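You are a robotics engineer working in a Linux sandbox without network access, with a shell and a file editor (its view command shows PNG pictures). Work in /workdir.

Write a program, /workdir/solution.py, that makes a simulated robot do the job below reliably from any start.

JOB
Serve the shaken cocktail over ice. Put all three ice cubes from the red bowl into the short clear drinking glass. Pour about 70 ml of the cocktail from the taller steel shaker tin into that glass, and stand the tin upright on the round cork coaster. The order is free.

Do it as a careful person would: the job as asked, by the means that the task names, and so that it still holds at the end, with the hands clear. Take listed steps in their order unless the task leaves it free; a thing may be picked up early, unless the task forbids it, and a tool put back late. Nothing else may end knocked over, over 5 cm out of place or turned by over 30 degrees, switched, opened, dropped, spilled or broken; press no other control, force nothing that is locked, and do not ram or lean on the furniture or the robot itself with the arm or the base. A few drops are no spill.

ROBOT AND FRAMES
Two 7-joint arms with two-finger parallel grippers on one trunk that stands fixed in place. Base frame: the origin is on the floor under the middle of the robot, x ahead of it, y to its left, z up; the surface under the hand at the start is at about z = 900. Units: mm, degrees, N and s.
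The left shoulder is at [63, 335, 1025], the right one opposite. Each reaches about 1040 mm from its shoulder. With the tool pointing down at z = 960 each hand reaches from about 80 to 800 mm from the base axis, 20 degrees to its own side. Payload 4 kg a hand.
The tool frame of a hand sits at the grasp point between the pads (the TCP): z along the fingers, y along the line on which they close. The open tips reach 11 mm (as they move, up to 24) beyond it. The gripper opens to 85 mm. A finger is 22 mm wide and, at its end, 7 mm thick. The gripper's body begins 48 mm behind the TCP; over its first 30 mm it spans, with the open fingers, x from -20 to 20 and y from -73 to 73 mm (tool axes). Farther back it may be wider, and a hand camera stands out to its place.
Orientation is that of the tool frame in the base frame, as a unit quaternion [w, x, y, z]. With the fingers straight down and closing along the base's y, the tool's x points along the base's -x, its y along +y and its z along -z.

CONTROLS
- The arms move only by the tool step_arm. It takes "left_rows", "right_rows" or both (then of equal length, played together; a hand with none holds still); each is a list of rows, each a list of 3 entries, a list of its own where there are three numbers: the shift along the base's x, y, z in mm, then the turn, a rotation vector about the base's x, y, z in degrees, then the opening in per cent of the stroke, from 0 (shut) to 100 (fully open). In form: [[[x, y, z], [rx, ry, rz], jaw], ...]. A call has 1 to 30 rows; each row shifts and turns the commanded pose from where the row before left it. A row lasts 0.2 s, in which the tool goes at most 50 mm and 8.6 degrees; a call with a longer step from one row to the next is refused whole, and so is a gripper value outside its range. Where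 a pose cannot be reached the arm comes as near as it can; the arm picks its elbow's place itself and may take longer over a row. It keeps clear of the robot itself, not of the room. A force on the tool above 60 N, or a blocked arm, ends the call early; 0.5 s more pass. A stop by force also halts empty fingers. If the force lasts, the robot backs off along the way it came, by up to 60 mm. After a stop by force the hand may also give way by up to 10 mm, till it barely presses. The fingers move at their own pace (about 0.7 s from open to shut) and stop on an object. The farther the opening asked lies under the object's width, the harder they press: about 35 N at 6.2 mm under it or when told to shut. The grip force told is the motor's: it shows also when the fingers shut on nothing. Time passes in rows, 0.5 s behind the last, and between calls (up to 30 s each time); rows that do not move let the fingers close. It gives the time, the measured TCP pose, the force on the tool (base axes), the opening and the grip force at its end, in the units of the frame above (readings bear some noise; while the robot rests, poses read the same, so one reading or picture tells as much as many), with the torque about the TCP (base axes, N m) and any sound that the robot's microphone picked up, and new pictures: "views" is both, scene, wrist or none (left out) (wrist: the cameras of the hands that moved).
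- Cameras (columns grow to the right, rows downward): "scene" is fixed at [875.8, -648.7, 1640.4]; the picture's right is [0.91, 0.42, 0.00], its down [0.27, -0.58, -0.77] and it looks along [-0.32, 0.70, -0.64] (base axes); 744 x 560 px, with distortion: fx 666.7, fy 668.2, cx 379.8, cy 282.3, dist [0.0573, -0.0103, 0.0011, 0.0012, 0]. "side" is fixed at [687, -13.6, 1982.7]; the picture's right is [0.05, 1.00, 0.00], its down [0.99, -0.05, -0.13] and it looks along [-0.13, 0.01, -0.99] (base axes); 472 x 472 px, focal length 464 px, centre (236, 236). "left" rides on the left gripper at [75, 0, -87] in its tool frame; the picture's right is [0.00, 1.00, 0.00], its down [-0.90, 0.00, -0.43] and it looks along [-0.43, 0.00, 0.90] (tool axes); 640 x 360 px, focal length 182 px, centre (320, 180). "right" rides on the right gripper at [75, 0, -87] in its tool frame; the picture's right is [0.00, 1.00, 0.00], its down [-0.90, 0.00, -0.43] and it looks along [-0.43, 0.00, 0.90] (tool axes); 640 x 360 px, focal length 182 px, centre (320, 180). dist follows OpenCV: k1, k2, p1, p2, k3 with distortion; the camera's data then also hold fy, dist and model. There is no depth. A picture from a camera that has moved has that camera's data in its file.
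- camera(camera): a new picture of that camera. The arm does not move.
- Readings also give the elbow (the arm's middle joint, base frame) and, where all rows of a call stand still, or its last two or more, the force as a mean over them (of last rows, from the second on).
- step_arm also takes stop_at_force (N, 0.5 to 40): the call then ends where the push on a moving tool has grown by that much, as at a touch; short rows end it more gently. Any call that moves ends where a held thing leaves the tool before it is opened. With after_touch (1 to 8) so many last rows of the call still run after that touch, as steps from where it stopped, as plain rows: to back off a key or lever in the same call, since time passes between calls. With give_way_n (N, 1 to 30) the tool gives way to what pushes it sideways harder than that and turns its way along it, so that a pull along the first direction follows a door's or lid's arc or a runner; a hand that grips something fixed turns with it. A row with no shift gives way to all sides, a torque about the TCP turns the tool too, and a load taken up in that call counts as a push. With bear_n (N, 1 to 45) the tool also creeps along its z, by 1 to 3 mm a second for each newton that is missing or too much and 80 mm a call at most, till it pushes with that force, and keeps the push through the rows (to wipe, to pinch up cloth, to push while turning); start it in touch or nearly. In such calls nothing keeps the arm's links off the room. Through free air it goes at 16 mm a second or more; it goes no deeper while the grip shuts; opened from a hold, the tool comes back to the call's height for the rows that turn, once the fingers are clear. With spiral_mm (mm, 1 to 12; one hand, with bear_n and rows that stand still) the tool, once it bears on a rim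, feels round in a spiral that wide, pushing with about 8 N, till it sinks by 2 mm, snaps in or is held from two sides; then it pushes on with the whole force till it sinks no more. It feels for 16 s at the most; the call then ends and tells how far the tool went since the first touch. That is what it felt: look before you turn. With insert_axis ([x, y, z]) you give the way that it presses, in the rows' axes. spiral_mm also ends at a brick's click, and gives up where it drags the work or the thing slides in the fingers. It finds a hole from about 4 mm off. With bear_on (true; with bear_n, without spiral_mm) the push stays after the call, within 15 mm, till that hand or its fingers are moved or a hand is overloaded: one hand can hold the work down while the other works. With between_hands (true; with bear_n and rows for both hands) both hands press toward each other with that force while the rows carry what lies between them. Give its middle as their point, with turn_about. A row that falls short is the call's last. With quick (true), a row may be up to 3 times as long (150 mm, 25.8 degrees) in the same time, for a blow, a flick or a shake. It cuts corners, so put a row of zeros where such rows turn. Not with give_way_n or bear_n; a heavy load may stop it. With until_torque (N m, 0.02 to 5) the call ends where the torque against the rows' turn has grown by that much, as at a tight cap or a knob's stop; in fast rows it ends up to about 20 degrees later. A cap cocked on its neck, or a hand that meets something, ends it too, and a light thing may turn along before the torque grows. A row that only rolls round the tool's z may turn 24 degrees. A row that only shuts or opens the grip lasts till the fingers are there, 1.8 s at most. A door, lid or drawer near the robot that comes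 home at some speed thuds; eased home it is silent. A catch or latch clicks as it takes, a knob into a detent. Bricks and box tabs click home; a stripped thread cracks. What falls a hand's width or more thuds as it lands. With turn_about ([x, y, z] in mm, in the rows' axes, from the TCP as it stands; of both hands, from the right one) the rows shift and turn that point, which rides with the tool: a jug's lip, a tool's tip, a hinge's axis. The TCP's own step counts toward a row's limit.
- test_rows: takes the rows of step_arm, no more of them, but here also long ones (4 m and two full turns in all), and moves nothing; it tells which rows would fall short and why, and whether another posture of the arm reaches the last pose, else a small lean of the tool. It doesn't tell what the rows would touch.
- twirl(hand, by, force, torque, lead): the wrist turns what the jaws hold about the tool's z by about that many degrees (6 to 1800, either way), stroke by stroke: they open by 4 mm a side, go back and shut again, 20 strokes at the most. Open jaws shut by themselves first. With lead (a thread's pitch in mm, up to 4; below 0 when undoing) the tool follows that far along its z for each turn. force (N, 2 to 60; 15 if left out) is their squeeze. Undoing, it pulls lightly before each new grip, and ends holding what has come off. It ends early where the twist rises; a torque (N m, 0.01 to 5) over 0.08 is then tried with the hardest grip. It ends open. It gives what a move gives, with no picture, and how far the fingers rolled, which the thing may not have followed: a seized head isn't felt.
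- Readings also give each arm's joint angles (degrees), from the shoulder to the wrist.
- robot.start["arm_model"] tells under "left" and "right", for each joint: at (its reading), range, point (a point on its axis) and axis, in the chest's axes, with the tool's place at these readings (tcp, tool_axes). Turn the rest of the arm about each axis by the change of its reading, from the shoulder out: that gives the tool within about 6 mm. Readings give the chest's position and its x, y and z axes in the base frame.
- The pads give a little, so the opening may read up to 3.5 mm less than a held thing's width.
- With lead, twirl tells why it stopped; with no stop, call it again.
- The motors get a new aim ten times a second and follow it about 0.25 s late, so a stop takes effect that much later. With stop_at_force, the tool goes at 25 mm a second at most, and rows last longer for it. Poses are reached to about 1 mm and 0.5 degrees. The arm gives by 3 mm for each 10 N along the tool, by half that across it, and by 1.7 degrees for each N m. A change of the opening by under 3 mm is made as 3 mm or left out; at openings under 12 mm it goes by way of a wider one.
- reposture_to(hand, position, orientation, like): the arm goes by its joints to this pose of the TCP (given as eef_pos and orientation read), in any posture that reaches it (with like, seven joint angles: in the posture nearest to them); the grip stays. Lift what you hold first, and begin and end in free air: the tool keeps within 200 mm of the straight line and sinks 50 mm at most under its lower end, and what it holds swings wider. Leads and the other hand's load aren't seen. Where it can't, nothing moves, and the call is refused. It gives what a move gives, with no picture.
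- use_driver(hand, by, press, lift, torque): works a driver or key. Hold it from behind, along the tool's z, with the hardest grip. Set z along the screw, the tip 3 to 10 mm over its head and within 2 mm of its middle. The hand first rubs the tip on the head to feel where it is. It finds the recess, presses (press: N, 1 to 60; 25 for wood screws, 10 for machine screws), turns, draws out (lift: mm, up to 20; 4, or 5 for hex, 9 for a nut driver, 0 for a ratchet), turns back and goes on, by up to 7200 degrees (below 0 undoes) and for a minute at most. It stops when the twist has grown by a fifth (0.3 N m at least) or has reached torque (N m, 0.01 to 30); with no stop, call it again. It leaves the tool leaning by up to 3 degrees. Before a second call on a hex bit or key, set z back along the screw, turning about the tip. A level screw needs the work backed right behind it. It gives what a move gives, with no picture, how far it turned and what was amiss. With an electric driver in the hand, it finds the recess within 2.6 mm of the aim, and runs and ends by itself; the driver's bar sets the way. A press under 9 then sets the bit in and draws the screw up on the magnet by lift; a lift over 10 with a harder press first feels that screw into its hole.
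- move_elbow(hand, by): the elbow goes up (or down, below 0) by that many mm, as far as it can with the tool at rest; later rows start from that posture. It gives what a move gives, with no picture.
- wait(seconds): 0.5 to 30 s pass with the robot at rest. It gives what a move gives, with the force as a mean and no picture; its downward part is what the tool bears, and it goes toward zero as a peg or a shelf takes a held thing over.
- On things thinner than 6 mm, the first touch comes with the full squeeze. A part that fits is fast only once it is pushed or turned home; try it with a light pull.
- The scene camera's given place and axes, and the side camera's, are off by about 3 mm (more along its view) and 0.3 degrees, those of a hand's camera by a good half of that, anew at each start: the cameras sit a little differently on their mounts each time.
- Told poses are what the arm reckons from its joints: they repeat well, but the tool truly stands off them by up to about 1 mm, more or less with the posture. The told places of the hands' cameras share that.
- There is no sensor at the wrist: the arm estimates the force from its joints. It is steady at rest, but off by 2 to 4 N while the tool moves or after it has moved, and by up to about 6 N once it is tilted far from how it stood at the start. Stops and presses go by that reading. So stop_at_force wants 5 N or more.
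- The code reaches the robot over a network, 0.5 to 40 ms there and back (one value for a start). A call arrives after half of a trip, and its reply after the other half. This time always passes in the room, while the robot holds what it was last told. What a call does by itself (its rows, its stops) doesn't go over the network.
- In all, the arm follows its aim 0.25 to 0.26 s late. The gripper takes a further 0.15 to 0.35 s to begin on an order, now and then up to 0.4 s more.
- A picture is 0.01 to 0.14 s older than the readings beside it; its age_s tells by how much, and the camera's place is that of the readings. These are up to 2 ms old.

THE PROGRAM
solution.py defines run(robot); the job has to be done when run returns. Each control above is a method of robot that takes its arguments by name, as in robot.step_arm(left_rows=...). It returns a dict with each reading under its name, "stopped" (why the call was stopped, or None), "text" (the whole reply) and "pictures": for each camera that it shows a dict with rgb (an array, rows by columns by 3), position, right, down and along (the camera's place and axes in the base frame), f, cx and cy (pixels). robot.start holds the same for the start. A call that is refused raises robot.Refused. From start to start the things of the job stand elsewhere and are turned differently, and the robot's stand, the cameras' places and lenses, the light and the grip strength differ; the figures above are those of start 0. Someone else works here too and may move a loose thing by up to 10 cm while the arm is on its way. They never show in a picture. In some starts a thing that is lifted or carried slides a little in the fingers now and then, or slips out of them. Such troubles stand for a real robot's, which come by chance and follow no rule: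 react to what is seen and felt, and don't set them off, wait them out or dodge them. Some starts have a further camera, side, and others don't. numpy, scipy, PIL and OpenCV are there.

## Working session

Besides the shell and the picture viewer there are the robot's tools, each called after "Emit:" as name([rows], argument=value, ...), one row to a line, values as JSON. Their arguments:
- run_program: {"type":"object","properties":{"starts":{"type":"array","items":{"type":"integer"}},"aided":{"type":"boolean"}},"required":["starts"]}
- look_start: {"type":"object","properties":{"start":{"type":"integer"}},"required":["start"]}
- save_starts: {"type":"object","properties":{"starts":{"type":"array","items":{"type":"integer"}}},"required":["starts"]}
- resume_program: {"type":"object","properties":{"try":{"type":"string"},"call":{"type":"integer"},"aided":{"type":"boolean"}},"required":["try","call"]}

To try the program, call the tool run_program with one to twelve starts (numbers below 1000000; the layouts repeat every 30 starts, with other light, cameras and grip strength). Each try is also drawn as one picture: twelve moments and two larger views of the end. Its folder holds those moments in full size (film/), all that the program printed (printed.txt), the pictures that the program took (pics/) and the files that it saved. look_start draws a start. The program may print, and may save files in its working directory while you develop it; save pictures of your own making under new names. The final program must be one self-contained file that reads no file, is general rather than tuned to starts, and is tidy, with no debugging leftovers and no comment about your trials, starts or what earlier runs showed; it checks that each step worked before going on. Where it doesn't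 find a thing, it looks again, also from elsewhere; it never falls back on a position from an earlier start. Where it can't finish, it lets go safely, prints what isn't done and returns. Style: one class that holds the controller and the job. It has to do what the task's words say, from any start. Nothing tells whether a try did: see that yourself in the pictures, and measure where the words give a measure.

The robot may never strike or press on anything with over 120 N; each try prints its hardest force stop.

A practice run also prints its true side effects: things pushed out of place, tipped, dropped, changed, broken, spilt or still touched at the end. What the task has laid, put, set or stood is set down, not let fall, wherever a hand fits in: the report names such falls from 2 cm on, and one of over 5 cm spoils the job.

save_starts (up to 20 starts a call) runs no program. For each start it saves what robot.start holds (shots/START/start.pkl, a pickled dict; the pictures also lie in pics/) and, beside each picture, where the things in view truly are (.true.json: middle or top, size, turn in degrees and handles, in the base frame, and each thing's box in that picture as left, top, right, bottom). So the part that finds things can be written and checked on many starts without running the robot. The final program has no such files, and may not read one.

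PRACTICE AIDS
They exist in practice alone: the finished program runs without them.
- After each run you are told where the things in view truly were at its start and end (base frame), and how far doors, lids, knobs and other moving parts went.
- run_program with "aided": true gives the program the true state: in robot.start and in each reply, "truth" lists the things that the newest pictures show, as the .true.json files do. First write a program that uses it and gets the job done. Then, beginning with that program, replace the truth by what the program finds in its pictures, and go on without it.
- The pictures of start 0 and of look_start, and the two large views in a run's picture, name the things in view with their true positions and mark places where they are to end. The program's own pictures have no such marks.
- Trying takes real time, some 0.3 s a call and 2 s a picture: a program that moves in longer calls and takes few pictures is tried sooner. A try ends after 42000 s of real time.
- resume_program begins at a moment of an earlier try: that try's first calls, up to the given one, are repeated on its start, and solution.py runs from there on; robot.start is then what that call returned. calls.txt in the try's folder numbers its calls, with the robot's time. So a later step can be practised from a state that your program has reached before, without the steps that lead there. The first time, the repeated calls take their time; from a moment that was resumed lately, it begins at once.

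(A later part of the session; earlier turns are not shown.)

```bash
cd /workdir; mkdir -p dev view; cat > dev/summ.py <<'E'
import json,pickle,glob,numpy as np
for s in range(40):
    d=pickle.load(open(f'shots/{s}/start.pkl','rb'))
    th={}
    for f in glob.glob(f'shots/{s}/pics/*.true.json'):
        for t in json.load(open(f))['things']:
            th[(t['name'],tuple(t['centre']))]=t
    print(s,list(d['pictures']),'scene',d['pictures']['scene']['position'],d['pictures']['scene']['rgb'].shape,d['pictures']['scene']['f'],d['left_eef_pos'],d['right_eef_pos'])
    for k,t in sorted(th.items()):
        if 'sprig' in k[0] : continue
        print('    ',t['name'],t['centre'],t['size'],t['yaw'],t['tilt'],t['foot_top_z'])
E
python3 dev/summ.py; python3 -c "import cv2,scipy,numpy;print(cv2.__version__,scipy.__version__,numpy.__version__)"; free -g
```

```text
0 ['scene', 'right', 'left', 'side'] scene [ 875.8 -648.7 1640.4] (560, 744, 3) 666.7 [343.2, 153.4, 1226.2] [348.9, -141.4, 1226.1]
     coaster [678.0, 121.0, 903.0] [100.0, 100.0, 6.0] 29.0 0 [900.0, 906.0]
     cocktail glass [866.0, 164.0, 958.0] [76.0, 74.0, 115.0] 48.0 0 [900.0, 1015.0]
     cocktail strainer [507.0, -115.0, 908.0] [166.0, 116.0, 17.0] 116.0 180 [900.0, 917.0]
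     ice cube [598.0, -250.0, 917.0] [32.0, 29.0, 25.0] 90.0 0 [904.0, 929.0]
     ice cube [629.0, -250.0, 916.0] [32.0, 28.0, 24.0] 90.0 0 [904.0, 928.0]
     ice cube [658.0, -247.0, 916.0] [32.0, 29.0, 24.0] 90.0 0 [904.0, 928.0]
     large shaker tin [467.0, 157.0, 989.0] [94.0, 94.0, 178.0] -92.0 0 [900.0, 1078.0]
1 ['scene', 'right', 'left', 'side'] scene [ 723.9 -723.4 1595.2] (560, 744, 3) 641.2 [352.1, 133.9, 1226.3] [327.5, -184.5, 1226.7]
     coaster [779.0, 243.0, 903.0] [100.0, 100.0, 6.0] -151.0 0 [900.0, 906.0]
     cocktail glass [521.0, 137.0, 958.0] [76.0, 74.0, 115.0] 114.0 0 [900.0, 1015.0]
     cocktail strainer [407.0, -116.0, 908.0] [166.0, 116.0, 17.0] 116.0 180 [900.0, 917.0]
     ice cube [498.0, -250.0, 917.0] [32.0, 29.0, 25.0] 90.0 0 [904.0, 929.0]
     ice cube [529.0, -250.0, 916.0] [32.0, 28.0, 24.0] 90.0 0 [904.0, 928.0]
     ice cube [558.0, -247.0, 916.0] [32.0, 29.0, 24.0] 90.0 0 [904.0, 928.0]
     large shaker tin [320.0, 109.0, 989.0] [94.0, 94.0, 178.0] 140.0 0 [900.0, 1078.0]
     red ice bowl [528.0, -247.0, 948.0] [185.0, 185.0, 97.0] 90.0 0 [900.0, 997.0]
2 ['scene', 'right', 'left', 'side'] scene [ 666.6 -628.3 1672.4] (560, 744, 3) 552.4 [355.5, 122.5, 1226.1] [337.6, -164.8, 1226.2]
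     coaster [601.0, 208.0, 903.0] [100.0, 100.0, 6.0] 4.0 0 [900.0, 906.0]
     cocktail glass [730.0, 153.0, 958.0] [76.0, 74.0, 115.0] 8.0 0 [900.0, 1015.0]
     cocktail strainer [457.0, -166.0, 908.0] [166.0, 116.0, 17.0] 116.0 180 [900.0, 917.0]
     ice cube [548.0, -300.0, 917.0] [32.0, 29.0, 25.0] 90.0 0 [904.0, 929.0]
     ice cube [579.0, -300.0, 916.0] [32.0, 28.0, 24.0] 90.0 0 [904.0, 928.0]
     ice cube [608.0, -297.0, 916.0] [32.0, 29.0, 24.0] 90.0 0 [904.0, 928.0]
     large shaker tin [414.0, 15.0, 989.0] [94.0, 94.0, 178.0] 73.0 0 [900.0, 1078.0]
3 ['scene', 'right', 'left', 'side'] scene [ 301.9  495.3 1800.8] (560, 744, 3) 621.2 [352.4, 131.8, 1226.2] [325.8, -188.9, 1226.2]
     coaster [781.0, 100.0, 903.0] [100.0, 100.0, 6.0] 25.0 0 [900.0, 906.0]
     cocktail glass [606.0, 58.0, 958.0] [76.0, 74.0, 115.0] 175.0 0 [900.0, 1015.0]
     cocktail strainer [457.0, -166.0, 908.0] [166.0, 116.0, 17.0] 116.0 180 [900.0, 917.0]
     ice cube [548.0, -300.0, 917.0] [32.0, 29.0, 25.0] 90.0 0 [904.0, 929.0]
     ice cube [579.0, -300.0, 916.0] [32.0, 28.0, 24.0] 90.0 0 [904.0, 928.0]
     ice cube [608.0, -297.0, 916.0] [32.0, 29.0, 24.0] 90.0 0 [904.0, 928.0]
     large shaker tin [338.0, 118.0, 989.0] [94.0, 94.0, 178.0] 93.0 0 [900.0, 1078.0]
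4 ['scene', 'right', 'left', 'side'] scene [ 637.5 -719.9 1573.7] (560, 744, 3) 592.6 [355.7, 121.9, 1226.0] [343.1, -154.5, 1226.1]
     black pestle [407.0, -428.0, 946.0] [32.0, 32.0, 105.0] 123.0 64 [909.0, 984.0]
     coaster [769.0, 226.0, 903.0] [100.0, 100.0, 6.0] -125.0 0 [900.0, 906.0]
     cocktail glass [638.0, 127.0, 958.0] [76.0, 74.0, 115.0] 106.0 0 [900.0, 1015.0]
     cocktail strainer [507.0, -116.0, 908.0] [166.0, 116.0, 17.0] 116.0 180 [900.0, 917.0]
     ice cube [598.0, -250.0, 917.0] [32.0, 29.0, 25.0] 90.0 0 [904.0, 929.0]
     ice cube [629.0, -250.0, 916.0] [32.0, 28.0, 24.0] 90.0 0 [904.0, 928.0]
     ice cube [658.0, -247.0, 916.0] [32.0, 29.0, 24.0] 90.0 0 [904.0, 928.0]
     large shaker tin [427.0, 65.0, 989.0] [94.0, 94.0, 178.0] 139.0 0 [900.0, 1078.0]
5 ['scene', 'right', 'left', 'side'] scene [1045.9 -397.9 1708.8] (560, 744, 3) 660.0 [350.4, 137.9, 1225.5] [337.7, -165.3, 1225.7]
     coaster [592.0, 98.0, 903.0] [100.0, 100.0, 6.0] 67.0 0 [900.0, 906.0]
     cocktail glass [788.0, 148.0, 958.0] [76.0, 74.0, 115.0] 156.0 0 [900.0, 1015.0]
     cocktail strainer [457.0, -166.0, 908.0] [166.0, 116.0, 17.0] 116.0 180 [900.0, 917.0]
     ice cube [548.0, -300.0, 917.0] [32.0, 29.0, 25.0] 90.0 0 [904.0, 929.0]
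     ice cube [579.0, -300.0, 916.0] [32.0, 28.0, 24.0] 90.0 0 [904.0, 928.0]
     ice cube [608.0, -297.0, 916.0] [32.0, 29.0, 24.0] 90.0 0 [904.0, 928.0]
     large shaker tin [406.0, 46.0, 989.0] [94.0, 94.0, 178.0] 123.0 0 [900.0, 1078.0]
6 ['scene', 'right', 'left', 'side'] scene [ 535.8 -611.  1754.7] (560, 744, 3) 670.2 [344.4, 151.2, 1250.4] [345.3, -149.7, 1226.0]
     black pestle [357.0, -378.0, 946.0] [32.0, 32.0, 105.0] 123.0 64 [909.0, 984.0]
     coaster [841.0, 209.0, 903.0] [100.0, 100.0, 6.0] 57.0 0 [900.0, 906.0]
     cocktail glass [611.0, 151.0, 958.0] [76.0, 74.0, 115.0] 149.0 0 [900.0, 1015.0]
     cocktail strainer [457.0, -66.0, 908.0] [166.0, 116.0, 17.0] 116.0 180 [900.0, 917.0]
     ice cube [548.0, -200.0, 917.0] [32.0, 29.0, 25.0] 90.0 0 [904.0, 929.0]
     ice cube [579.0, -200.0, 916.0] [32.0, 28.0, 24.0] 90.0 0 [904.0, 928.0]
     ice cube [608.0, -197.0, 916.0] [32.0, 29.0, 24.0] 90.0 0 [904.0, 928.0]
     large shaker tin [405.0, 111.0, 989.0] [94.0, 94.0, 178.0] -36.0 0 [900.0, 1078.0]
     red ice bowl [578.0, -197.0, 948.0] [185.0, 185.0, 97.0] 90.0 0 [900.0, 997.0]
     white mortar [366.0, -394.0, 925.0] [125.0, 125.0, 49.0] 90.0 0 [900.0, 949.0]
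7 ['scene', 'right', 'left', 'side'] scene [1083.  -157.6 1658.1] (560, 744, 3) 581.1 [349.8, 138.3, 1226.2] [350.1, -137.6, 1226.2]
     coaster [714.0, 150.0, 903.0] [100.0, 100.0, 6.0] -96.0 0 [900.0, 906.0]
     cocktail glass [555.0, 248.0, 958.0] [76.0, 74.0, 115.0] 128.0 0 [900.0, 1015.0]
     cocktail strainer [407.0, -116.0, 908.0] [166.0, 116.0, 17.0] 116.0 180 [900.0, 917.0]
     ice cube [498.0, -250.0, 917.0] [32.0, 29.0, 25.0] 90.0 0 [904.0, 929.0]
     ice cube [529.0, -250.0, 916.0] [32.0, 28.0, 24.0] 90.0 0 [904.0, 928.0]
     ice cube [558.0, -247.0, 916.0] [32.0, 29.0, 24.0] 90.0 0 [904.0, 928.0]
     large shaker tin [333.0, 100.0, 989.0] [94.0, 94.0, 178.0] -168.0 0 [900.0, 1078.0]
     red ice bowl [528.0, -247.0, 948.0] [185.0, 185.0, 97.0] 90.0 0 [900.0, 997.0]
8 ['scene', 'right', 'left', 'side'] scene [1187.6 -277.9 1668.7] (560, 744, 3) 594.8 [360.7, 106.8, 1226.1] [331.1, -179.1, 1225.7]
     coaster [820.0, 111.0, 903.0] [100.0, 100.0, 6.0] 31.0 0 [900.0, 906.0]
     cocktail glass [647.0, 137.0, 958.0] [76.0, 74.0, 115.0] -150.0 0 [900.0, 1015.0]
     cocktail strainer [507.0, -166.0, 908.0] [166.0, 116.0, 17.0] 116.0 180 [900.0, 917.0]
     ice cube [598.0, -300.0, 917.0] [32.0, 29.0, 25.0] 90.0 0 [904.0, 929.0]
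     ice cube [629.0, -300.0, 916.0] [32.0, 28.0, 24.0] 90.0 0 [904.0, 928.0]
     ice cube [658.0, -297.0, 916.0] [32.0, 29.0, 24.0] 90.0 0 [904.0, 928.0]
     large shaker tin [509.0, 83.0, 989.0] [94.0, 94.0, 178.0] -97.0 0 [900.0, 1078.0]
9 ['scene', 'right', 'left', 'side'] scene [ 491.   601.7 1789.2] (560, 744, 3) 608.8 [348.1, 142.9, 1225.7] [360.1, -108.3, 1249.4]
     coaster [769.0, 247.0, 903.0] [100.0, 100.0, 6.0] 78.0 0 [900.0, 906.0]
     cocktail glass [655.0, 146.0, 958.0] [76.0, 74.0, 115.0] -6.0 0 [900.0, 1015.0]
     cocktail strainer [407.0, -66.0, 908.0] [166.0, 116.0, 17.0] 116.0 180 [900.0, 917.0]
     ice cube [498.0, -200.0, 917.0] [32.0, 29.0, 25.0] 90.0 0 [904.0, 929.0]
     ice cube [529.0, -200.0, 916.0] [32.0, 28.0, 24.0] 90.0 0 [904.0, 928.0]
     ice cube [558.0, -197.0, 916.0] [32.0, 29.0, 24.0] 90.0 0 [904.0, 928.0]
     large shaker tin [428.0, 182.0, 989.0] [94.0, 94.0, 178.0] -103.0 0 [900.0, 1078.0]
     red ice bowl [528.0, -197.0, 948.0] [185.0, 185.0, 97.0] 90.0 0 [900.0, 997.0]
10 ['scene', 'right', 'left', 'side'] scene [ 709.1  493.6 1791.2] (560, 744, 3) 549.9 [362.9, 98.4, 1226.1] [313.5, -207.3, 1226.2]
     black pestle [357.0, -428.0, 946.0] [32.0, 32.0, 105.0] 123.0 64 [909.0, 984.0]
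     coaster [777.0, 201.0, 903.0] [100.0, 100.0, 6.0] 56.0 0 [900.0, 906.0]
     cocktail glass [811.0, 11.0, 958.0] [76.0, 74.0, 115.0] 177.0 0 [900.0, 1015.0]
     cocktail strainer [457.0, -116.0, 908.0] [166.0, 116.0, 17.0] 116.0 180 [900.0, 917.0]
     ice cube [548.0, -250.0, 917.0] [32.0, 29.0, 25.0] 90.0 0 [904.0, 929.0]
     ice cube [579.0, -250.0, 916.0] [32.0, 28.0, 24.0] 90.0 0 [904.0, 928.0]
     ice cube [608.0, -247.0, 916.0] [32.0, 29.0, 24.0] 90.0 0 [904.0, 928.0]
     large shaker tin [488.0, 128.0, 989.0] [94.0, 94.0, 178.0] 170.0 0 [900.0, 1078.0]
     red ice bowl [578.0, -247.0, 948.0] [185.0, 185.0, 97.0] 90.0 0 [900.0, 997.0]
11 ['scene', 'right', 'left', 'side'] scene [ 943.5 -566.4 1601.9] (560, 744, 3) 667.7 [344.1, 151.4, 1225.9] [340.5, -160.2, 1257.6]
     black pestle [357.0, -378.0, 946.0] [32.0, 32.0, 105.0] 123.0 64 [909.0, 984.0]
     coaster [807.0, 250.0, 903.0] [100.0, 100.0, 6.0] -2.0 0 [900.0, 906.0]
     cocktail glass [678.0, 198.0, 958.0] [76.0, 74.0, 115.0] -41.0 0 [900.0, 1015.0]
     cocktail strainer [457.0, -66.0, 908.0] [166.0, 116.0, 17.0] 116.0 180 [900.0, 917.0]
     ice cube [548.0, -200.0, 917.0] [32.0, 29.0, 25.0] 90.0 0 [904.0, 929.0]
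     ice cube [579.0, -200.0, 916.0] [32.0, 28.0, 24.0] 90.0 0 [904.0, 928.0]
     ice cube [608.0, -197.0, 916.0] [32.0, 29.0, 24.0] 90.0 0 [904.0, 928.0]
     large shaker tin [429.0, 134.0, 989.0] [94.0, 94.0, 178.0] 64.0 0 [900.0, 1078.0]
12 ['scene', 'right', 'left', 'side'] scene [ 402.8  606.6 1794. ] (560, 744, 3) 582.1 [323.8, 191.2, 1225.9] [364.9, -90.4, 1225.9]
     coaster [616.0, 151.0, 903.0] [100.0, 100.0, 6.0] -177.0 0 [900.0, 906.0]
     cocktail glass [823.0, 266.0, 958.0] [76.0, 74.0, 115.0] 57.0 0 [900.0, 1015.0]
     cocktail strainer [457.0, -66.0, 908.0] [166.0, 116.0, 17.0] 116.0 180 [900.0, 917.0]
     ice cube [548.0, -200.0, 917.0] [32.0, 29.0, 25.0] 90.0 0 [904.0, 929.0]
     ice cube [579.0, -200.0, 916.0] [32.0, 28.0, 24.0] 90.0 0 [904.0, 928.0]
     ice cube [608.0, -197.0, 916.0] [32.0, 29.0, 24.0] 90.0 0 [904.0, 928.0]
     large shaker tin [427.0, 199.0, 989.0] [94.0, 94.0, 178.0] 163.0 0 [900.0, 1078.0]
     red ice bowl [578.0, -197.0, 948.0] [185.0, 185.0, 97.0] 90.0 0 [900.0, 997.0]
13 ['scene', 'right', 'left', 'side'] scene [1116.  -776.5 2005.5] (560, 744, 3) 754.1 [364.7, 91.1, 1226.2] [340.3, -160.0, 1225.9]
     coaster [892.0, 92.0, 903.0] [100.0, 100.0, 6.0] 86.0 0 [900.0, 906.0]
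     cocktail glass [644.0, 131.0, 958.0] [76.0, 74.0, 115.0] -78.0 0 [900.0, 1015.0]
     cocktail strainer [507.0, -166.0, 908.0] [166.0, 116.0, 17.0] 116.0 180 [900.0, 917.0]
     ice cube [598.0, -300.0, 917.0] [32.0, 29.0, 25.0] 90.0 0 [904.0, 929.0]
     ice cube [629.0, -300.0, 916.0] [32.0, 28.0, 24.0] 90.0 0 [904.0, 928.0]
     ice cube [658.0, -297.0, 916.0] [32.0, 29.0, 24.0] 90.0 0 [904.0, 928.0]
     large shaker tin [410.0, 74.0, 989.0] [94.0, 94.0, 178.0] -167.0 0 [900.0, 1078.0]
14 ['scene', 'right', 'left', 'side'] scene [ 331.1  773.9 2101.5] (560, 744, 3) 754.1 [341.6, 157.2, 1226.2] [359.9, -111.7, 1256.9]
     coaster [751.0, 294.0, 903.0] [100.0, 100.0, 6.0] 130.0 0 [900.0, 906.0]
     cocktail glass [713.0, 148.0, 958.0] [76.0, 74.0, 115.0] -133.0 0 [900.0, 1015.0]
     cocktail strainer [407.0, -66.0, 908.0] [166.0, 116.0, 17.0] 116.0 180 [900.0, 917.0]
     ice cube [498.0, -200.0, 917.0] [32.0, 29.0, 25.0] 90.0 0 [904.0, 929.0]
     ice cube [529.0, -200.0, 916.0] [32.0, 28.0, 24.0] 90.0 0 [904.0, 928.0]
     ice cube [558.0, -197.0, 916.0] [32.0, 29.0, 24.0] 90.0 0 [904.0, 928.0]
     large shaker tin [435.0, 169.0, 989.0] [94.0, 94.0, 178.0] -20.0 0 [900.0, 1078.0]
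     red ice bowl [528.0, -197.0, 948.0] [185.0, 185.0, 97.0] 90.0 0 [900.0, 997.0]
15 ['scene', 'right', 'left', 'side'] scene [ 972.  -452.2 1705.2] (560, 744, 3) 663.6 [360.4, 108.2, 1226.0] [340.7, -159.6, 1226.2]
     coaster [674.0, 133.0, 903.0] [100.0, 100.0, 6.0] 97.0 0 [900.0, 906.0]
     cocktail glass [806.0, 85.0, 958.0] [76.0, 74.0, 115.0] 132.0 0 [900.0, 1015.0]
     cocktail strainer [407.0, -116.0, 908.0] [166.0, 116.0, 17.0] 116.0 180 [900.0, 917.0]
     ice cube [498.0, -250.0, 917.0] [32.0, 29.0, 25.0] 90.0 0 [904.0, 929.0]
     ice cube [529.0, -250.0, 916.0] [32.0, 28.0, 24.0] 90.0 0 [904.0, 928.0]
     ice cube [558.0, -247.0, 916.0] [32.0, 29.0, 24.0] 90.0 0 [904.0, 928.0]
     large shaker tin [537.0, 97.0, 989.0] [94.0, 94.0, 178.0] -87.0 0 [900.0, 1078.0]
     red ice bowl [528.0, -247.0, 948.0] [185.0, 185.0, 97.0] 90.0 0 [900.0, 997.0]
16 ['scene', 'right', 'left', 'side'] scene [1067.3  405.8 1852.2] (560, 744, 3) 494.2 [355.0, 125.4, 1226.3] [339.0, -160.8, 1225.5]
     black pestle [407.0, -428.0, 946.0] [32.0, 32.0, 105.0] 123.0 64 [909.0, 984.0]
     coaster [924.0, 286.0, 903.0] [100.0, 100.0, 6.0] -30.0 0 [900.0, 906.0]
     cocktail glass [666.0, 190.0, 958.0] [76.0, 74.0, 115.0] 19.0 0 [900.0, 1015.0]
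     cocktail strainer [507.0, -115.0, 908.0] [166.0, 116.0, 17.0] 116.0 180 [900.0, 917.0]
     ice cube [598.0, -250.0, 917.0] [32.0, 29.0, 25.0] 90.0 0 [904.0, 929.0]
     ice cube [629.0, -250.0, 916.0] [32.0, 28.0, 24.0] 90.0 0 [904.0, 928.0]
     ice cube [658.0, -247.0, 916.0] [32.0, 29.0, 24.0] 90.0 0 [904.0, 928.0]
     large shaker tin [421.0, 123.0, 989.0] [94.0, 94.0, 178.0] -130.0 0 [900.0, 1078.0]
17 ['scene', 'right', 'left', 'side'] scene [ 426.3  526.  1724.7] (560, 744, 3) 572.1 [350.1, 137.4, 1226.2] [352.3, -131.6, 1225.8]
     coaster [612.0, 187.0, 903.0] [100.0, 100.0, 6.0] -70.0 0 [900.0, 906.0]
     cocktail glass [774.0, 122.0, 958.0] [76.0, 74.0, 115.0] 150.0 0 [900.0, 1015.0]
     cocktail strainer [457.0, -116.0, 908.0] [166.0, 116.0, 17.0] 116.0 180 [900.0, 917.0]
     ice cube [548.0, -250.0, 917.0] [32.0, 29.0, 25.0] 90.0 0 [904.0, 929.0]
     ice cube [579.0, -250.0, 916.0] [32.0, 28.0, 24.0] 90.0 0 [904.0, 928.0]
     ice cube [608.0, -247.0, 916.0] [32.0, 29.0, 24.0] 90.0 0 [904.0, 928.0]
     large shaker tin [471.0, 131.0, 989.0] [94.0, 94.0, 178.0] -94.0 0 [900.0, 1078.0]
     red ice bowl [578.0, -247.0, 948.0] [185.0, 185.0, 97.0] 90.0 0 [900.0, 997.0]
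18 ['scene', 'right', 'left', 'side'] scene [ 765.  -580.  1705.5] (560, 744, 3) 620.5 [359.2, 111.5, 1225.6] [349.7, -141.2, 1226.3]
     coaster [653.0, 128.0, 903.0] [100.0, 100.0, 6.0] -101.0 0 [900.0, 906.0]
     cocktail glass [783.0, 184.0, 958.0] [76.0, 74.0, 115.0] -55.0 0 [900.0, 1015.0]
     cocktail strainer [457.0, -116.0, 908.0] [166.0, 116.0, 17.0] 116.0 180 [900.0, 917.0]
     ice cube [548.0, -250.0, 917.0] [32.0, 29.0, 25.0] 90.0 0 [904.0, 929.0]
     ice cube [579.0, -250.0, 916.0] [32.0, 28.0, 24.0] 90.0 0 [904.0, 928.0]
     ice cube [608.0, -247.0, 916.0] [32.0, 29.0, 24.0] 90.0 0 [904.0, 928.0]
     large shaker tin [457.0, 135.0, 989.0] [94.0, 94.0, 178.0] 164.0 0 [900.0, 1078.0]
     red ice bowl [578.0, -247.0, 948.0] [185.0, 185.0, 97.0] 90.0 0 [900.0, 997.0]
19 ['scene', 'right', 'left', 'side'] scene [ 601.6  420.7 1901.9] (560, 744, 3) 458.6 [355.7, 121.2, 1225.9] [313.4, -571.6, 1226.0]
     black pestle [407.0, -378.0, 946.0] [32.0, 32.0, 105.0] 123.0 64 [909.0, 984.0]
< truncated lines 171-199 >
...6.0] [32.0, 32.0, 105.0] 123.0 64 [909.0, 984.0]
     coaster [837.0, 161.0, 903.0] [100.0, 100.0, 6.0] 131.0 0 [900.0, 906.0]
     cocktail glass [761.0, -3.0, 958.0] [76.0, 74.0, 115.0] 172.0 0 [900.0, 1015.0]
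     cocktail strainer [407.0, -116.0, 908.0] [166.0, 116.0, 17.0] 116.0 180 [900.0, 917.0]
     ice cube [498.0, -250.0, 917.0] [32.0, 29.0, 25.0] 90.0 0 [904.0, 929.0]
     ice cube [529.0, -250.0, 916.0] [32.0, 28.0, 24.0] 90.0 0 [904.0, 928.0]
     ice cube [558.0, -247.0, 916.0] [32.0, 29.0, 24.0] 90.0 0 [904.0, 928.0]
     large shaker tin [341.0, 86.0, 989.0] [94.0, 94.0, 178.0] -108.0 0 [900.0, 1078.0]
     red ice bowl [528.0, -247.0, 948.0] [185.0, 185.0, 97.0] 90.0 0 [900.0, 997.0]
23 ['scene', 'right', 'left', 'side'] scene [ 710.5  484.1 1782.1] (560, 744, 3) 467.9 [341.3, 156.8, 1226.8] [318.3, -565.9, 1226.3]
     black pestle [407.0, -378.0, 946.0] [32.0, 32.0, 105.0] 123.0 64 [909.0, 984.0]
     coaster [815.0, 159.0, 903.0] [100.0, 100.0, 6.0] -106.0 0 [900.0, 906.0]
     cocktail glass [624.0, 165.0, 958.0] [76.0, 74.0, 115.0] 175.0 0 [900.0, 1015.0]
     ice cube [598.0, -200.0, 917.0] [32.0, 29.0, 25.0] 90.0 0 [904.0, 929.0]
     ice cube [629.0, -200.0, 916.0] [32.0, 28.0, 24.0] 90.0 0 [904.0, 928.0]
     ice cube [658.0, -197.0, 916.0] [32.0, 29.0, 24.0] 90.0 0 [904.0, 928.0]
     large shaker tin [479.0, 171.0, 989.0] [94.0, 94.0, 178.0] -101.0 0 [900.0, 1078.0]
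     small shaker tin [513.0, -532.0, 970.0] [83.0, 83.0, 139.0] 90.0 0 [900.0, 1039.0]
     white mortar [416.0, -394.0, 925.0] [125.0, 125.0, 49.0] 90.0 0 [900.0, 949.0]
24 ['scene', 'right', 'left', 'side'] scene [ 545.7  381.3 1897.6] (560, 744, 3) 593.3 [361.6, 103.7, 1226.4] [269.3, -610.6, 1226.0]
     black pestle [407.0, -478.0, 946.0] [32.0, 32.0, 105.0] 123.0 64 [909.0, 984.0]
     coaster [837.0, 145.0, 903.0] [100.0, 100.0, 6.0] -153.0 0 [900.0, 906.0]
     cocktail glass [869.0, -112.0, 958.0] [76.0, 74.0, 115.0] -77.0 0 [900.0, 1015.0]
     ice cube [598.0, -300.0, 917.0] [32.0, 29.0, 25.0] 90.0 0 [904.0, 929.0]
     ice cube [629.0, -300.0, 916.0] [32.0, 28.0, 24.0] 90.0 0 [904.0, 928.0]
     ice cube [658.0, -297.0, 916.0] [32.0, 29.0, 24.0] 90.0 0 [904.0, 928.0]
     large shaker tin [425.0, 98.0, 989.0] [94.0, 94.0, 178.0] -23.0 0 [900.0, 1078.0]
     small shaker tin [513.0, -632.0, 970.0] [83.0, 83.0, 139.0] 90.0 0 [900.0, 1039.0]
     white mortar [417.0, -494.0, 925.0] [125.0, 125.0, 49.0] 90.0 0 [900.0, 949.0]
25 ['scene', 'right', 'left', 'side'] scene [1023.3 -434.9 1713.9] (560, 744, 3) 620.4 [323.5, 191.4, 1226.2] [359.7, -108.9, 1225.8]
     coaster [843.0, 305.0, 903.0] [100.0, 100.0, 6.0] 14.0 0 [900.0, 906.0]
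     cocktail glass [698.0, 169.0, 958.0] [76.0, 74.0, 115.0] 3.0 0 [900.0, 1015.0]
     cocktail strainer [457.0, -66.0, 908.0] [166.0, 116.0, 17.0] 116.0 180 [900.0, 917.0]
     ice cube [548.0, -200.0, 917.0] [32.0, 29.0, 25.0] 90.0 0 [904.0, 929.0]
     ice cube [579.0, -200.0, 916.0] [32.0, 28.0, 24.0] 90.0 0 [904.0, 928.0]
     ice cube [608.0, -197.0, 916.0] [32.0, 29.0, 24.0] 90.0 0 [904.0, 928.0]
     large shaker tin [351.0, 159.0, 989.0] [94.0, 94.0, 178.0] -135.0 0 [900.0, 1078.0]
     red ice bowl [578.0, -197.0, 948.0] [185.0, 185.0, 97.0] 90.0 0 [900.0, 997.0]
26 ['scene', 'right', 'left', 'side'] scene [1037.5 -440.6 1738.7] (560, 744, 3) 652.3 [342.4, 153.7, 1226.1] [358.2, -114.1, 1225.8]
     black pestle [407.0, -378.0, 946.0] [32.0, 32.0, 105.0] 123.0 64 [909.0, 984.0]
     coaster [895.0, 231.0, 903.0] [100.0, 100.0, 6.0] -180.0 0 [900.0, 906.0]
     cocktail glass [622.0, 144.0, 958.0] [76.0, 74.0, 115.0] 91.0 0 [900.0, 1015.0]
     cocktail strainer [507.0, -66.0, 908.0] [166.0, 116.0, 17.0] 116.0 180 [900.0, 917.0]
     ice cube [598.0, -200.0, 917.0] [32.0, 29.0, 25.0] 90.0 0 [904.0, 929.0]
     ice cube [629.0, -200.0, 916.0] [32.0, 28.0, 24.0] 90.0 0 [904.0, 928.0]
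     ice cube [658.0, -197.0, 916.0] [32.0, 29.0, 24.0] 90.0 0 [904.0, 928.0]
     large shaker tin [468.0, 187.0, 989.0] [94.0, 94.0, 178.0] 169.0 0 [900.0, 1078.0]
     red ice bowl [628.0, -197.0, 948.0] [185.0, 185.0, 97.0] 90.0 0 [900.0, 997.0]
27 ['scene', 'right', 'left', 'side'] scene [ 424.9  501.3 1804. ] (560, 744, 3) 619.2 [336.4, 168.6, 1226.6] [352.5, -132.1, 1225.7]
     coaster [752.0, 203.0, 903.0] [100.0, 100.0, 6.0] -58.0 0 [900.0, 906.0]
     cocktail glass [614.0, 159.0, 958.0] [76.0, 74.0, 115.0] -149.0 0 [900.0, 1015.0]
     cocktail strainer [407.0, -116.0, 908.0] [166.0, 116.0, 17.0] 116.0 180 [900.0, 917.0]
     ice cube [498.0, -250.0, 917.0] [32.0, 29.0, 25.0] 90.0 0 [904.0, 929.0]
     ice cube [529.0, -250.0, 916.0] [32.0, 28.0, 24.0] 90.0 0 [904.0, 928.0]
     ice cube [558.0, -247.0, 916.0] [32.0, 29.0, 24.0] 90.0 0 [904.0, 928.0]
     large shaker tin [461.0, 131.0, 989.0] [94.0, 94.0, 178.0] 1.0 0 [900.0, 1078.0]
     red ice bowl [528.0, -247.0, 948.0] [185.0, 185.0, 97.0] 90.0 0 [900.0, 997.0]
28 ['scene', 'right', 'left', 'side'] scene [ 704.1  588.2 1763.7] (560, 744, 3) 551.6 [342.9, 154.7, 1225.9] [344.4, -151.6, 1225.9]
     black pestle [357.0, -378.0, 946.0] [32.0, 32.0, 105.0] 123.0 64 [909.0, 984.0]
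     coaster [675.0, 186.0, 903.0] [100.0, 100.0, 6.0] 84.0 0 [900.0, 906.0]
     cocktail glass [877.0, 83.0, 958.0] [76.0, 74.0, 115.0] 94.0 0 [900.0, 1015.0]
     cocktail strainer [457.0, -66.0, 908.0] [166.0, 116.0, 17.0] 116.0 180 [900.0, 917.0]
     ice cube [548.0, -200.0, 917.0] [32.0, 29.0, 25.0] 90.0 0 [904.0, 929.0]
     ice cube [579.0, -200.0, 916.0] [32.0, 28.0, 24.0] 90.0 0 [904.0, 928.0]
     ice cube [608.0, -197.0, 916.0] [32.0, 29.0, 24.0] 90.0 0 [904.0, 928.0]
     large shaker tin [361.0, 111.0, 989.0] [94.0, 94.0, 178.0] 163.0 0 [900.0, 1078.0]
     red ice bowl [578.0, -197.0, 948.0] [185.0, 185.0, 97.0] 90.0 0 [900.0, 997.0]
29 ['scene', 'right', 'left', 'side'] scene [ 616.2 -747.6 1536.3] (560, 744, 3) 661.7 [348.8, 140.0, 1225.7] [343.8, -152.5, 1249.4]
     coaster [624.0, 179.0, 903.0] [100.0, 100.0, 6.0] -68.0 0 [900.0, 906.0]
     cocktail glass [807.0, -18.0, 958.0] [76.0, 74.0, 115.0] -17.0 0 [900.0, 1015.0]
     cocktail strainer [407.0, -116.0, 908.0] [166.0, 116.0, 17.0] 116.0 180 [900.0, 917.0]
     ice cube [498.0, -250.0, 917.0] [32.0, 29.0, 25.0] 90.0 0 [904.0, 929.0]
     ice cube [529.0, -250.0, 916.0] [32.0, 28.0, 24.0] 90.0 0 [904.0, 928.0]
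     ice cube [558.0, -247.0, 916.0] [32.0, 29.0, 24.0] 90.0 0 [904.0, 928.0]
     large shaker tin [372.0, 116.0, 989.0] [94.0, 94.0, 178.0] -117.0 0 [900.0, 1078.0]
     red ice bowl [528.0, -247.0, 948.0] [185.0, 185.0, 97.0] 90.0 0 [900.0, 997.0]
30 ['scene', 'right', 'left', 'side'] scene [ 623.   487.9 1821. ] (560, 744, 3) 569.3 [336.3, 167.3, 1225.9] [325.2, -188.6, 1225.7]
     black pestle [407.0, -428.0, 946.0] [32.0, 32.0, 105.0] 123.0 64 [909.0, 984.0]
     coaster [678.0, 121.0, 903.0] [100.0, 100.0, 6.0] 29.0 0 [900.0, 906.0]
     cocktail glass [866.0, 164.0, 958.0] [76.0, 74.0, 115.0] 48.0 0 [900.0, 1015.0]
     cocktail strainer [507.0, -116.0, 908.0] [166.0, 116.0, 17.0] 116.0 180 [900.0, 917.0]
     ice cube [598.0, -250.0, 917.0] [32.0, 29.0, 25.0] 90.0 0 [904.0, 929.0]
     ice cube [629.0, -250.0, 916.0] [32.0, 28.0, 24.0] 90.0 0 [904.0, 928.0]
     ice cube [658.0, -247.0, 916.0] [32.0, 29.0, 24.0] 90.0 0 [904.0, 928.0]
     large shaker tin [467.0, 157.0, 989.0] [94.0, 94.0, 178.0] -92.0 0 [900.0, 1078.0]
31 ['scene', 'right', 'left', 'side'] scene [ 824.1 -627.3 2154. ] (560, 744, 3) 754.1 [347.9, 144.9, 1226.5] [326.9, -186.5, 1225.6]
     coaster [779.0, 243.0, 903.0] [100.0, 100.0, 6.0] -151.0 0 [900.0, 906.0]
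     cocktail glass [521.0, 137.0, 958.0] [76.0, 74.0, 115.0] 114.0 0 [900.0, 1015.0]
     cocktail strainer [407.0, -116.0, 908.0] [166.0, 116.0, 17.0] 116.0 180 [900.0, 917.0]
     ice cube [498.0, -250.0, 917.0] [32.0, 29.0, 25.0] 90.0 0 [904.0, 929.0]
     ice cube [529.0, -250.0, 916.0] [32.0, 28.0, 24.0] 90.0 0 [904.0, 928.0]
     ice cube [558.0, -247.0, 916.0] [32.0, 29.0, 24.0] 90.0 0 [904.0, 928.0]
     large shaker tin [320.0, 109.0, 989.0] [94.0, 94.0, 178.0] 140.0 0 [900.0, 1078.0]
     red ice bowl [528.0, -247.0, 948.0] [185.0, 185.0, 97.0] 90.0 0 [900.0, 997.0]
32 ['scene', 'right', 'left', 'side'] scene [1019.6 -439.3 1828.9] (560, 744, 3) 513.7 [349.4, 139.2, 1226.0] [294.5, -590.4, 1225.6]
     black pestle [357.0, -478.0, 946.0] [32.0, 32.0, 105.0] 123.0 64 [909.0, 984.0]
     coaster [601.0, 208.0, 903.0] [100.0, 100.0, 6.0] 4.0 0 [900.0, 906.0]
     cocktail glass [730.0, 153.0, 958.0] [76.0, 74.0, 115.0] 8.0 0 [900.0, 1015.0]
     ice cube [548.0, -300.0, 917.0] [32.0, 29.0, 25.0] 90.0 0 [904.0, 929.0]
     ice cube [579.0, -300.0, 916.0] [32.0, 28.0, 24.0] 90.0 0 [904.0, 928.0]
     ice cube [608.0, -297.0, 916.0] [32.0, 29.0, 24.0] 90.0 0 [904.0, 928.0]
     large shaker tin [414.0, 15.0, 989.0] [94.0, 94.0, 178.0] 73.0 0 [900.0, 1078.0]
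     small shaker tin [463.0, -632.0, 970.0] [83.0, 83.0, 139.0] 90.0 0 [900.0, 1039.0]
     white mortar [366.0, -494.0, 925.0] [125.0, 125.0, 49.0] 90.0 0 [900.0, 949.0]
33 ['scene', 'right', 'left', 'side'] scene [ 583.9  451.2 1846.1] (560, 744, 3) 618.8 [362.0, 101.5, 1226.2] [333.0, -175.2, 1226.2]
     coaster [781.0, 100.0, 903.0] [100.0, 100.0, 6.0] 25.0 0 [900.0, 906.0]
     cocktail glass [606.0, 58.0, 958.0] [76.0, 74.0, 115.0] 175.0 0 [900.0, 1015.0]
     cocktail strainer [457.0, -166.0, 908.0] [166.0, 116.0, 17.0] 116.0 180 [900.0, 917.0]
     ice cube [548.0, -300.0, 917.0] [32.0, 29.0, 25.0] 90.0 0 [904.0, 929.0]
     ice cube [579.0, -300.0, 916.0] [32.0, 28.0, 24.0] 90.0 0 [904.0, 928.0]
     ice cube [608.0, -297.0, 916.0] [32.0, 29.0, 24.0] 90.0 0 [904.0, 928.0]
     large shaker tin [338.0, 118.0, 989.0] [94.0, 94.0, 178.0] 93.0 0 [900.0, 1078.0]
34 ['scene', 'right', 'left', 'side'] scene [ 592.1 -597.7 1737.8] (560, 744, 3) 610.0 [346.0, 146.9, 1225.8] [322.6, -193.5, 1226.1]
     black pestle [407.0, -428.0, 946.0] [32.0, 32.0, 105.0] 123.0 64 [909.0, 984.0]
     coaster [769.0, 226.0, 903.0] [100.0, 100.0, 6.0] -125.0 0 [900.0, 906.0]
     cocktail glass [638.0, 127.0, 958.0] [76.0, 74.0, 115.0] 106.0 0 [900.0, 1015.0]
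     cocktail strainer [507.0, -116.0, 908.0] [166.0, 116.0, 17.0] 116.0 180 [900.0, 917.0]
     ice cube [598.0, -250.0, 917.0] [32.0, 29.0, 25.0] 90.0 0 [904.0, 929.0]
     ice cube [629.0, -250.0, 916.0] [32.0, 28.0, 24.0] 90.0 0 [904.0, 928.0]
     ice cube [658.0, -247.0, 916.0] [32.0, 29.0, 24.0] 90.0 0 [904.0, 928.0]
     large shaker tin [427.0, 65.0, 989.0] [94.0, 94.0, 178.0] 139.0 0 [900.0, 1078.0]
35 ['scene', 'right', 'left', 'side'] scene [ 572.3  375.1 1882.1] (560, 744, 3) 497.1 [369.3, 72.9, 1226.2] [291.3, -591.7, 1225.7]
     black pestle [357.0, -478.0, 946.0] [32.0, 32.0, 105.0] 123.0 64 [909.0, 984.0]
     coaster [592.0, 98.0, 903.0] [100.0, 100.0, 6.0] 67.0 0 [900.0, 906.0]
     cocktail glass [788.0, 148.0, 958.0] [76.0, 74.0, 115.0] 156.0 0 [900.0, 1015.0]
     ice cube [548.0, -300.0, 917.0] [32.0, 29.0, 25.0] 90.0 0 [904.0, 929.0]
     ice cube [579.0, -300.0, 916.0] [32.0, 28.0, 24.0] 90.0 0 [904.0, 928.0]
     ice cube [608.0, -297.0, 916.0] [32.0, 29.0, 24.0] 90.0 0 [904.0, 928.0]
     large shaker tin [406.0, 46.0, 989.0] [94.0, 94.0, 178.0] 123.0 0 [900.0, 1078.0]
     small shaker tin [463.0, -632.0, 970.0] [83.0, 83.0, 139.0] 90.0 0 [900.0, 1039.0]
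     white mortar [366.0, -494.0, 925.0] [125.0, 125.0, 49.0] 90.0 0 [900.0, 949.0]
36 ['scene', 'right', 'left', 'side'] scene [ 757.1 -500.2 1814.8] (560, 744, 3) 680.3 [330.9, 178.3, 1225.8] [335.6, -169.4, 1226.3]
     black pestle [357.0, -378.0, 946.0] [32.0, 32.0, 105.0] 123.0 64 [909.0, 984.0]
     coaster [841.0, 209.0, 903.0] [100.0, 100.0, 6.0] 57.0 0 [900.0, 906.0]
     cocktail glass [611.0, 151.0, 958.0] [76.0, 74.0, 115.0] 149.0 0 [900.0, 1015.0]
     cocktail strainer [457.0, -66.0, 908.0] [166.0, 116.0, 17.0] 116.0 180 [900.0, 917.0]
     ice cube [548.0, -200.0, 917.0] [32.0, 29.0, 25.0] 90.0 0 [904.0, 929.0]
     ice cube [579.0, -200.0, 916.0] [32.0, 28.0, 24.0] 90.0 0 [904.0, 928.0]
     ice cube [608.0, -197.0, 916.0] [32.0, 29.0, 24.0] 90.0 0 [904.0, 928.0]
     large shaker tin [405.0, 111.0, 989.0] [94.0, 94.0, 178.0] -36.0 0 [900.0, 1078.0]
     red ice bowl [578.0, -197.0, 948.0] [185.0, 185.0, 97.0] 90.0 0 [900.0, 997.0]
37 ['scene', 'right', 'left', 'side'] scene [ 699.2 -515.  1747.9] (560, 744, 3) 555.7 [358.8, 113.6, 1225.9] [344.5, -150.6, 1226.4]
     coaster [714.0, 150.0, 903.0] [100.0, 100.0, 6.0] -96.0 0 [900.0, 906.0]
     cocktail glass [555.0, 248.0, 958.0] [76.0, 74.0, 115.0] 128.0 0 [900.0, 1015.0]
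     cocktail strainer [407.0, -116.0, 908.0] [166.0, 116.0, 17.0] 116.0 180 [900.0, 917.0]
     ice cube [498.0, -250.0, 917.0] [32.0, 29.0, 25.0] 90.0 0 [904.0, 929.0]
     ice cube [529.0, -250.0, 916.0] [32.0, 28.0, 24.0] 90.0 0 [904.0, 928.0]
     ice cube [558.0, -247.0, 916.0] [32.0, 29.0, 24.0] 90.0 0 [904.0, 928.0]
     large shaker tin [333.0, 100.0, 989.0] [94.0, 94.0, 178.0] -168.0 0 [900.0, 1078.0]
     red ice bowl [528.0, -247.0, 948.0] [185.0, 185.0, 97.0] 90.0 0 [900.0, 997.0]
38 ['scene', 'right', 'left', 'side'] scene [ 796.6 -615.5 1727.6] (560, 744, 3) 573.0 [360.5, 105.3, 1225.9] [339.8, -160.8, 1226.5]
     coaster [820.0, 111.0, 903.0] [100.0, 100.0, 6.0] 31.0 0 [900.0, 906.0]
     cocktail glass [647.0, 137.0, 958.0] [76.0, 74.0, 115.0] -150.0 0 [900.0, 1015.0]
     cocktail strainer [507.0, -165.0, 908.0] [166.0, 116.0, 17.0] 116.0 180 [900.0, 917.0]
     ice cube [598.0, -300.0, 917.0] [32.0, 29.0, 25.0] 90.0 0 [904.0, 929.0]
     ice cube [629.0, -300.0, 916.0] [32.0, 28.0, 24.0] 90.0 0 [904.0, 928.0]
     ice cube [658.0, -297.0, 916.0] [32.0, 29.0, 24.0] 90.0 0 [904.0, 928.0]
     large shaker tin [509.0, 83.0, 989.0] [94.0, 94.0, 178.0] -97.0 0 [900.0, 1078.0]
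39 ['scene', 'right', 'left', 'side'] scene [ 658.2 -955.2 1799.6] (560, 744, 3) 754.1 [345.1, 150.1, 1226.7] [341.8, -157.7, 1225.5]
     black pestle [307.0, -378.0, 946.0] [32.0, 32.0, 105.0] 123.0 64 [909.0, 984.0]
     coaster [769.0, 247.0, 903.0] [100.0, 100.0, 6.0] 78.0 0 [900.0, 906.0]
     cocktail glass [655.0, 146.0, 958.0] [76.0, 74.0, 115.0] -6.0 0 [900.0, 1015.0]
     cocktail strainer [407.0, -66.0, 908.0] [166.0, 116.0, 17.0] 116.0 180 [900.0, 917.0]
     ice cube [498.0, -200.0, 917.0] [32.0, 29.0, 25.0] 90.0 0 [904.0, 929.0]
     ice cube [529.0, -200.0, 916.0] [32.0, 28.0, 24.0] 90.0 0 [904.0, 928.0]
     ice cube [558.0, -197.0, 916.0] [32.0, 29.0, 24.0] 90.0 0 [904.0, 928.0]
     large shaker tin [428.0, 182.0, 989.0] [94.0, 94.0, 178.0] -103.0 0 [900.0, 1078.0]
     red ice bowl [528.0, -197.0, 948.0] [185.0, 185.0, 97.0] 90.0 0 [900.0, 997.0]
4.12.0 1.16.1 2.3.5
               total        used        free      shared  buff/cache   available
Mem:               3           0           3           0           0           3
Swap:              0           0           0
```

```bash
cd /workdir; cat > dev/mont.py <<'E'
import sys,cv2,numpy as np
def mont(files,cols,scale=1.0,labels=None):
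    ims=[cv2.imread(f) if isinstance(f,str) else f for f in files]
    ims=[cv2.resize(i,None,fx=scale,fy=scale,interpolation=cv2.INTER_AREA if scale<1 else cv2.INTER_CUBIC) for i in ims]
    h=max(i.shape[0] for i in ims);w=max(i.shape[1] for i in ims)
    rows=(len(ims)+cols-1)//cols
    out=np.zeros((rows*h,cols*w,3),np.uint8)
    for k,i in enumerate(ims):
        r,c=divmod(k,cols); out[r*h:r*h+i.shape[0],c*w:c*w+i.shape[1]]=i
        if labels: cv2.putText(out,str(labels[k]),(c*w+5,r*h+20),0,0.6,(0,255,255),2)
    return out
if __name__=='__main__':
    cv2.imwrite(sys.argv[1],mont(sys.argv[4:],int(sys.argv[2]),float(sys.argv[3]),[f.split('/')[-1][:-4] for f in sys.argv[4:]]))
E
python3 - <<'E'
import sys; sys.path.insert(0,'dev')
from mont import *
S=[1,2,3,5,7,9,10,13,14,16,19,24]
cv2.imwrite('view/a.png',mont([f'shots/{s}/pics/000_scene.png' for s in S],4,0.65,S))
cv2.imwrite('view/b.png',mont([f'shots/{s}/pics/000_side.png' for s in S],4,1,S))
import pickle,json,glob
for s in range(40):
    d=pickle.load(open(f'shots/{s}/start.pkl','rb'))
    th={}
    for f in glob.glob(f'shots/{s}/pics/*.true.json'):
        for t in json.load(open(f))['things']: th[t['name']]=t['centre'][:2]
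    if s<30: print(s,len(d['pictures']),th['large shaker tin'],th['cocktail glass'],th['coaster'],th['ice cube'],d['right_eef_pos'],d['left_eef_pos'])
E
```

```text
0 4 [467.0, 157.0] [866.0, 164.0] [678.0, 121.0] [598.0, -250.0] [348.9, -141.4, 1226.1] [343.2, 153.4, 1226.2]
1 4 [320.0, 109.0] [521.0, 137.0] [779.0, 243.0] [498.0, -250.0] [327.5, -184.5, 1226.7] [352.1, 133.9, 1226.3]
2 4 [414.0, 15.0] [730.0, 153.0] [601.0, 208.0] [548.0, -300.0] [337.6, -164.8, 1226.2] [355.5, 122.5, 1226.1]
3 4 [338.0, 118.0] [606.0, 58.0] [781.0, 100.0] [548.0, -300.0] [325.8, -188.9, 1226.2] [352.4, 131.8, 1226.2]
4 4 [427.0, 65.0] [638.0, 127.0] [769.0, 226.0] [598.0, -250.0] [343.1, -154.5, 1226.1] [355.7, 121.9, 1226.0]
5 4 [406.0, 46.0] [788.0, 148.0] [592.0, 98.0] [548.0, -300.0] [337.7, -165.3, 1225.7] [350.4, 137.9, 1225.5]
6 4 [405.0, 111.0] [611.0, 151.0] [841.0, 209.0] [548.0, -200.0] [345.3, -149.7, 1226.0] [344.4, 151.2, 1250.4]
7 4 [333.0, 100.0] [555.0, 248.0] [714.0, 150.0] [498.0, -250.0] [350.1, -137.6, 1226.2] [349.8, 138.3, 1226.2]
8 4 [509.0, 83.0] [647.0, 137.0] [820.0, 111.0] [598.0, -300.0] [331.1, -179.1, 1225.7] [360.7, 106.8, 1226.1]
9 4 [428.0, 182.0] [655.0, 146.0] [769.0, 247.0] [498.0, -200.0] [360.1, -108.3, 1249.4] [348.1, 142.9, 1225.7]
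10 4 [488.0, 128.0] [811.0, 11.0] [777.0, 201.0] [548.0, -250.0] [313.5, -207.3, 1226.2] [362.9, 98.4, 1226.1]
11 4 [429.0, 134.0] [678.0, 198.0] [807.0, 250.0] [548.0, -200.0] [340.5, -160.2, 1257.6] [344.1, 151.4, 1225.9]
12 4 [427.0, 199.0] [823.0, 266.0] [616.0, 151.0] [548.0, -200.0] [364.9, -90.4, 1225.9] [323.8, 191.2, 1225.9]
13 4 [410.0, 74.0] [644.0, 131.0] [892.0, 92.0] [598.0, -300.0] [340.3, -160.0, 1225.9] [364.7, 91.1, 1226.2]
14 4 [435.0, 169.0] [713.0, 148.0] [751.0, 294.0] [498.0, -200.0] [359.9, -111.7, 1256.9] [341.6, 157.2, 1226.2]
15 4 [537.0, 97.0] [806.0, 85.0] [674.0, 133.0] [498.0, -250.0] [340.7, -159.6, 1226.2] [360.4, 108.2, 1226.0]
16 4 [421.0, 123.0] [666.0, 190.0] [924.0, 286.0] [598.0, -250.0] [339.0, -160.8, 1225.5] [355.0, 125.4, 1226.3]
17 4 [471.0, 131.0] [774.0, 122.0] [612.0, 187.0] [548.0, -250.0] [352.3, -131.6, 1225.8] [350.1, 137.4, 1226.2]
18 4 [457.0, 135.0] [783.0, 184.0] [653.0, 128.0] [548.0, -250.0] [349.7, -141.2, 1226.3] [359.2, 111.5, 1225.6]
19 4 [388.0, 144.0] [878.0, 89.0] [749.0, 241.0] [598.0, -200.0] [313.4, -571.6, 1226.0] [355.7, 121.2, 1225.9]
20 4 [452.0, 85.0] [881.0, 110.0] [740.0, 86.0] [598.0, -300.0] [289.2, -594.8, 1226.1] [357.9, 116.5, 1226.8]
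21 4 [490.0, 68.0] [637.0, 112.0] [810.0, 143.0] [598.0, -250.0] [345.1, -150.6, 1226.1] [353.9, 127.7, 1226.1]
22 4 [341.0, 86.0] [761.0, -3.0] [837.0, 161.0] [498.0, -250.0] [329.7, -180.7, 1225.9] [358.4, 114.1, 1252.3]
23 4 [479.0, 171.0] [624.0, 165.0] [815.0, 159.0] [598.0, -200.0] [318.3, -565.9, 1226.3] [341.3, 156.8, 1226.8]
24 4 [425.0, 98.0] [869.0, -112.0] [837.0, 145.0] [598.0, -300.0] [269.3, -610.6, 1226.0] [361.6, 103.7, 1226.4]
25 4 [351.0, 159.0] [698.0, 169.0] [843.0, 305.0] [548.0, -200.0] [359.7, -108.9, 1225.8] [323.5, 191.4, 1226.2]
26 4 [468.0, 187.0] [622.0, 144.0] [895.0, 231.0] [598.0, -200.0] [358.2, -114.1, 1225.8] [342.4, 153.7, 1226.1]
27 4 [461.0, 131.0] [614.0, 159.0] [752.0, 203.0] [498.0, -250.0] [352.5, -132.1, 1225.7] [336.4, 168.6, 1226.6]
28 4 [361.0, 111.0] [877.0, 83.0] [675.0, 186.0] [548.0, -200.0] [344.4, -151.6, 1225.9] [342.9, 154.7, 1225.9]
29 4 [372.0, 116.0] [807.0, -18.0] [624.0, 179.0] [498.0, -250.0] [343.8, -152.5, 1249.4] [348.8, 140.0, 1225.7]
```

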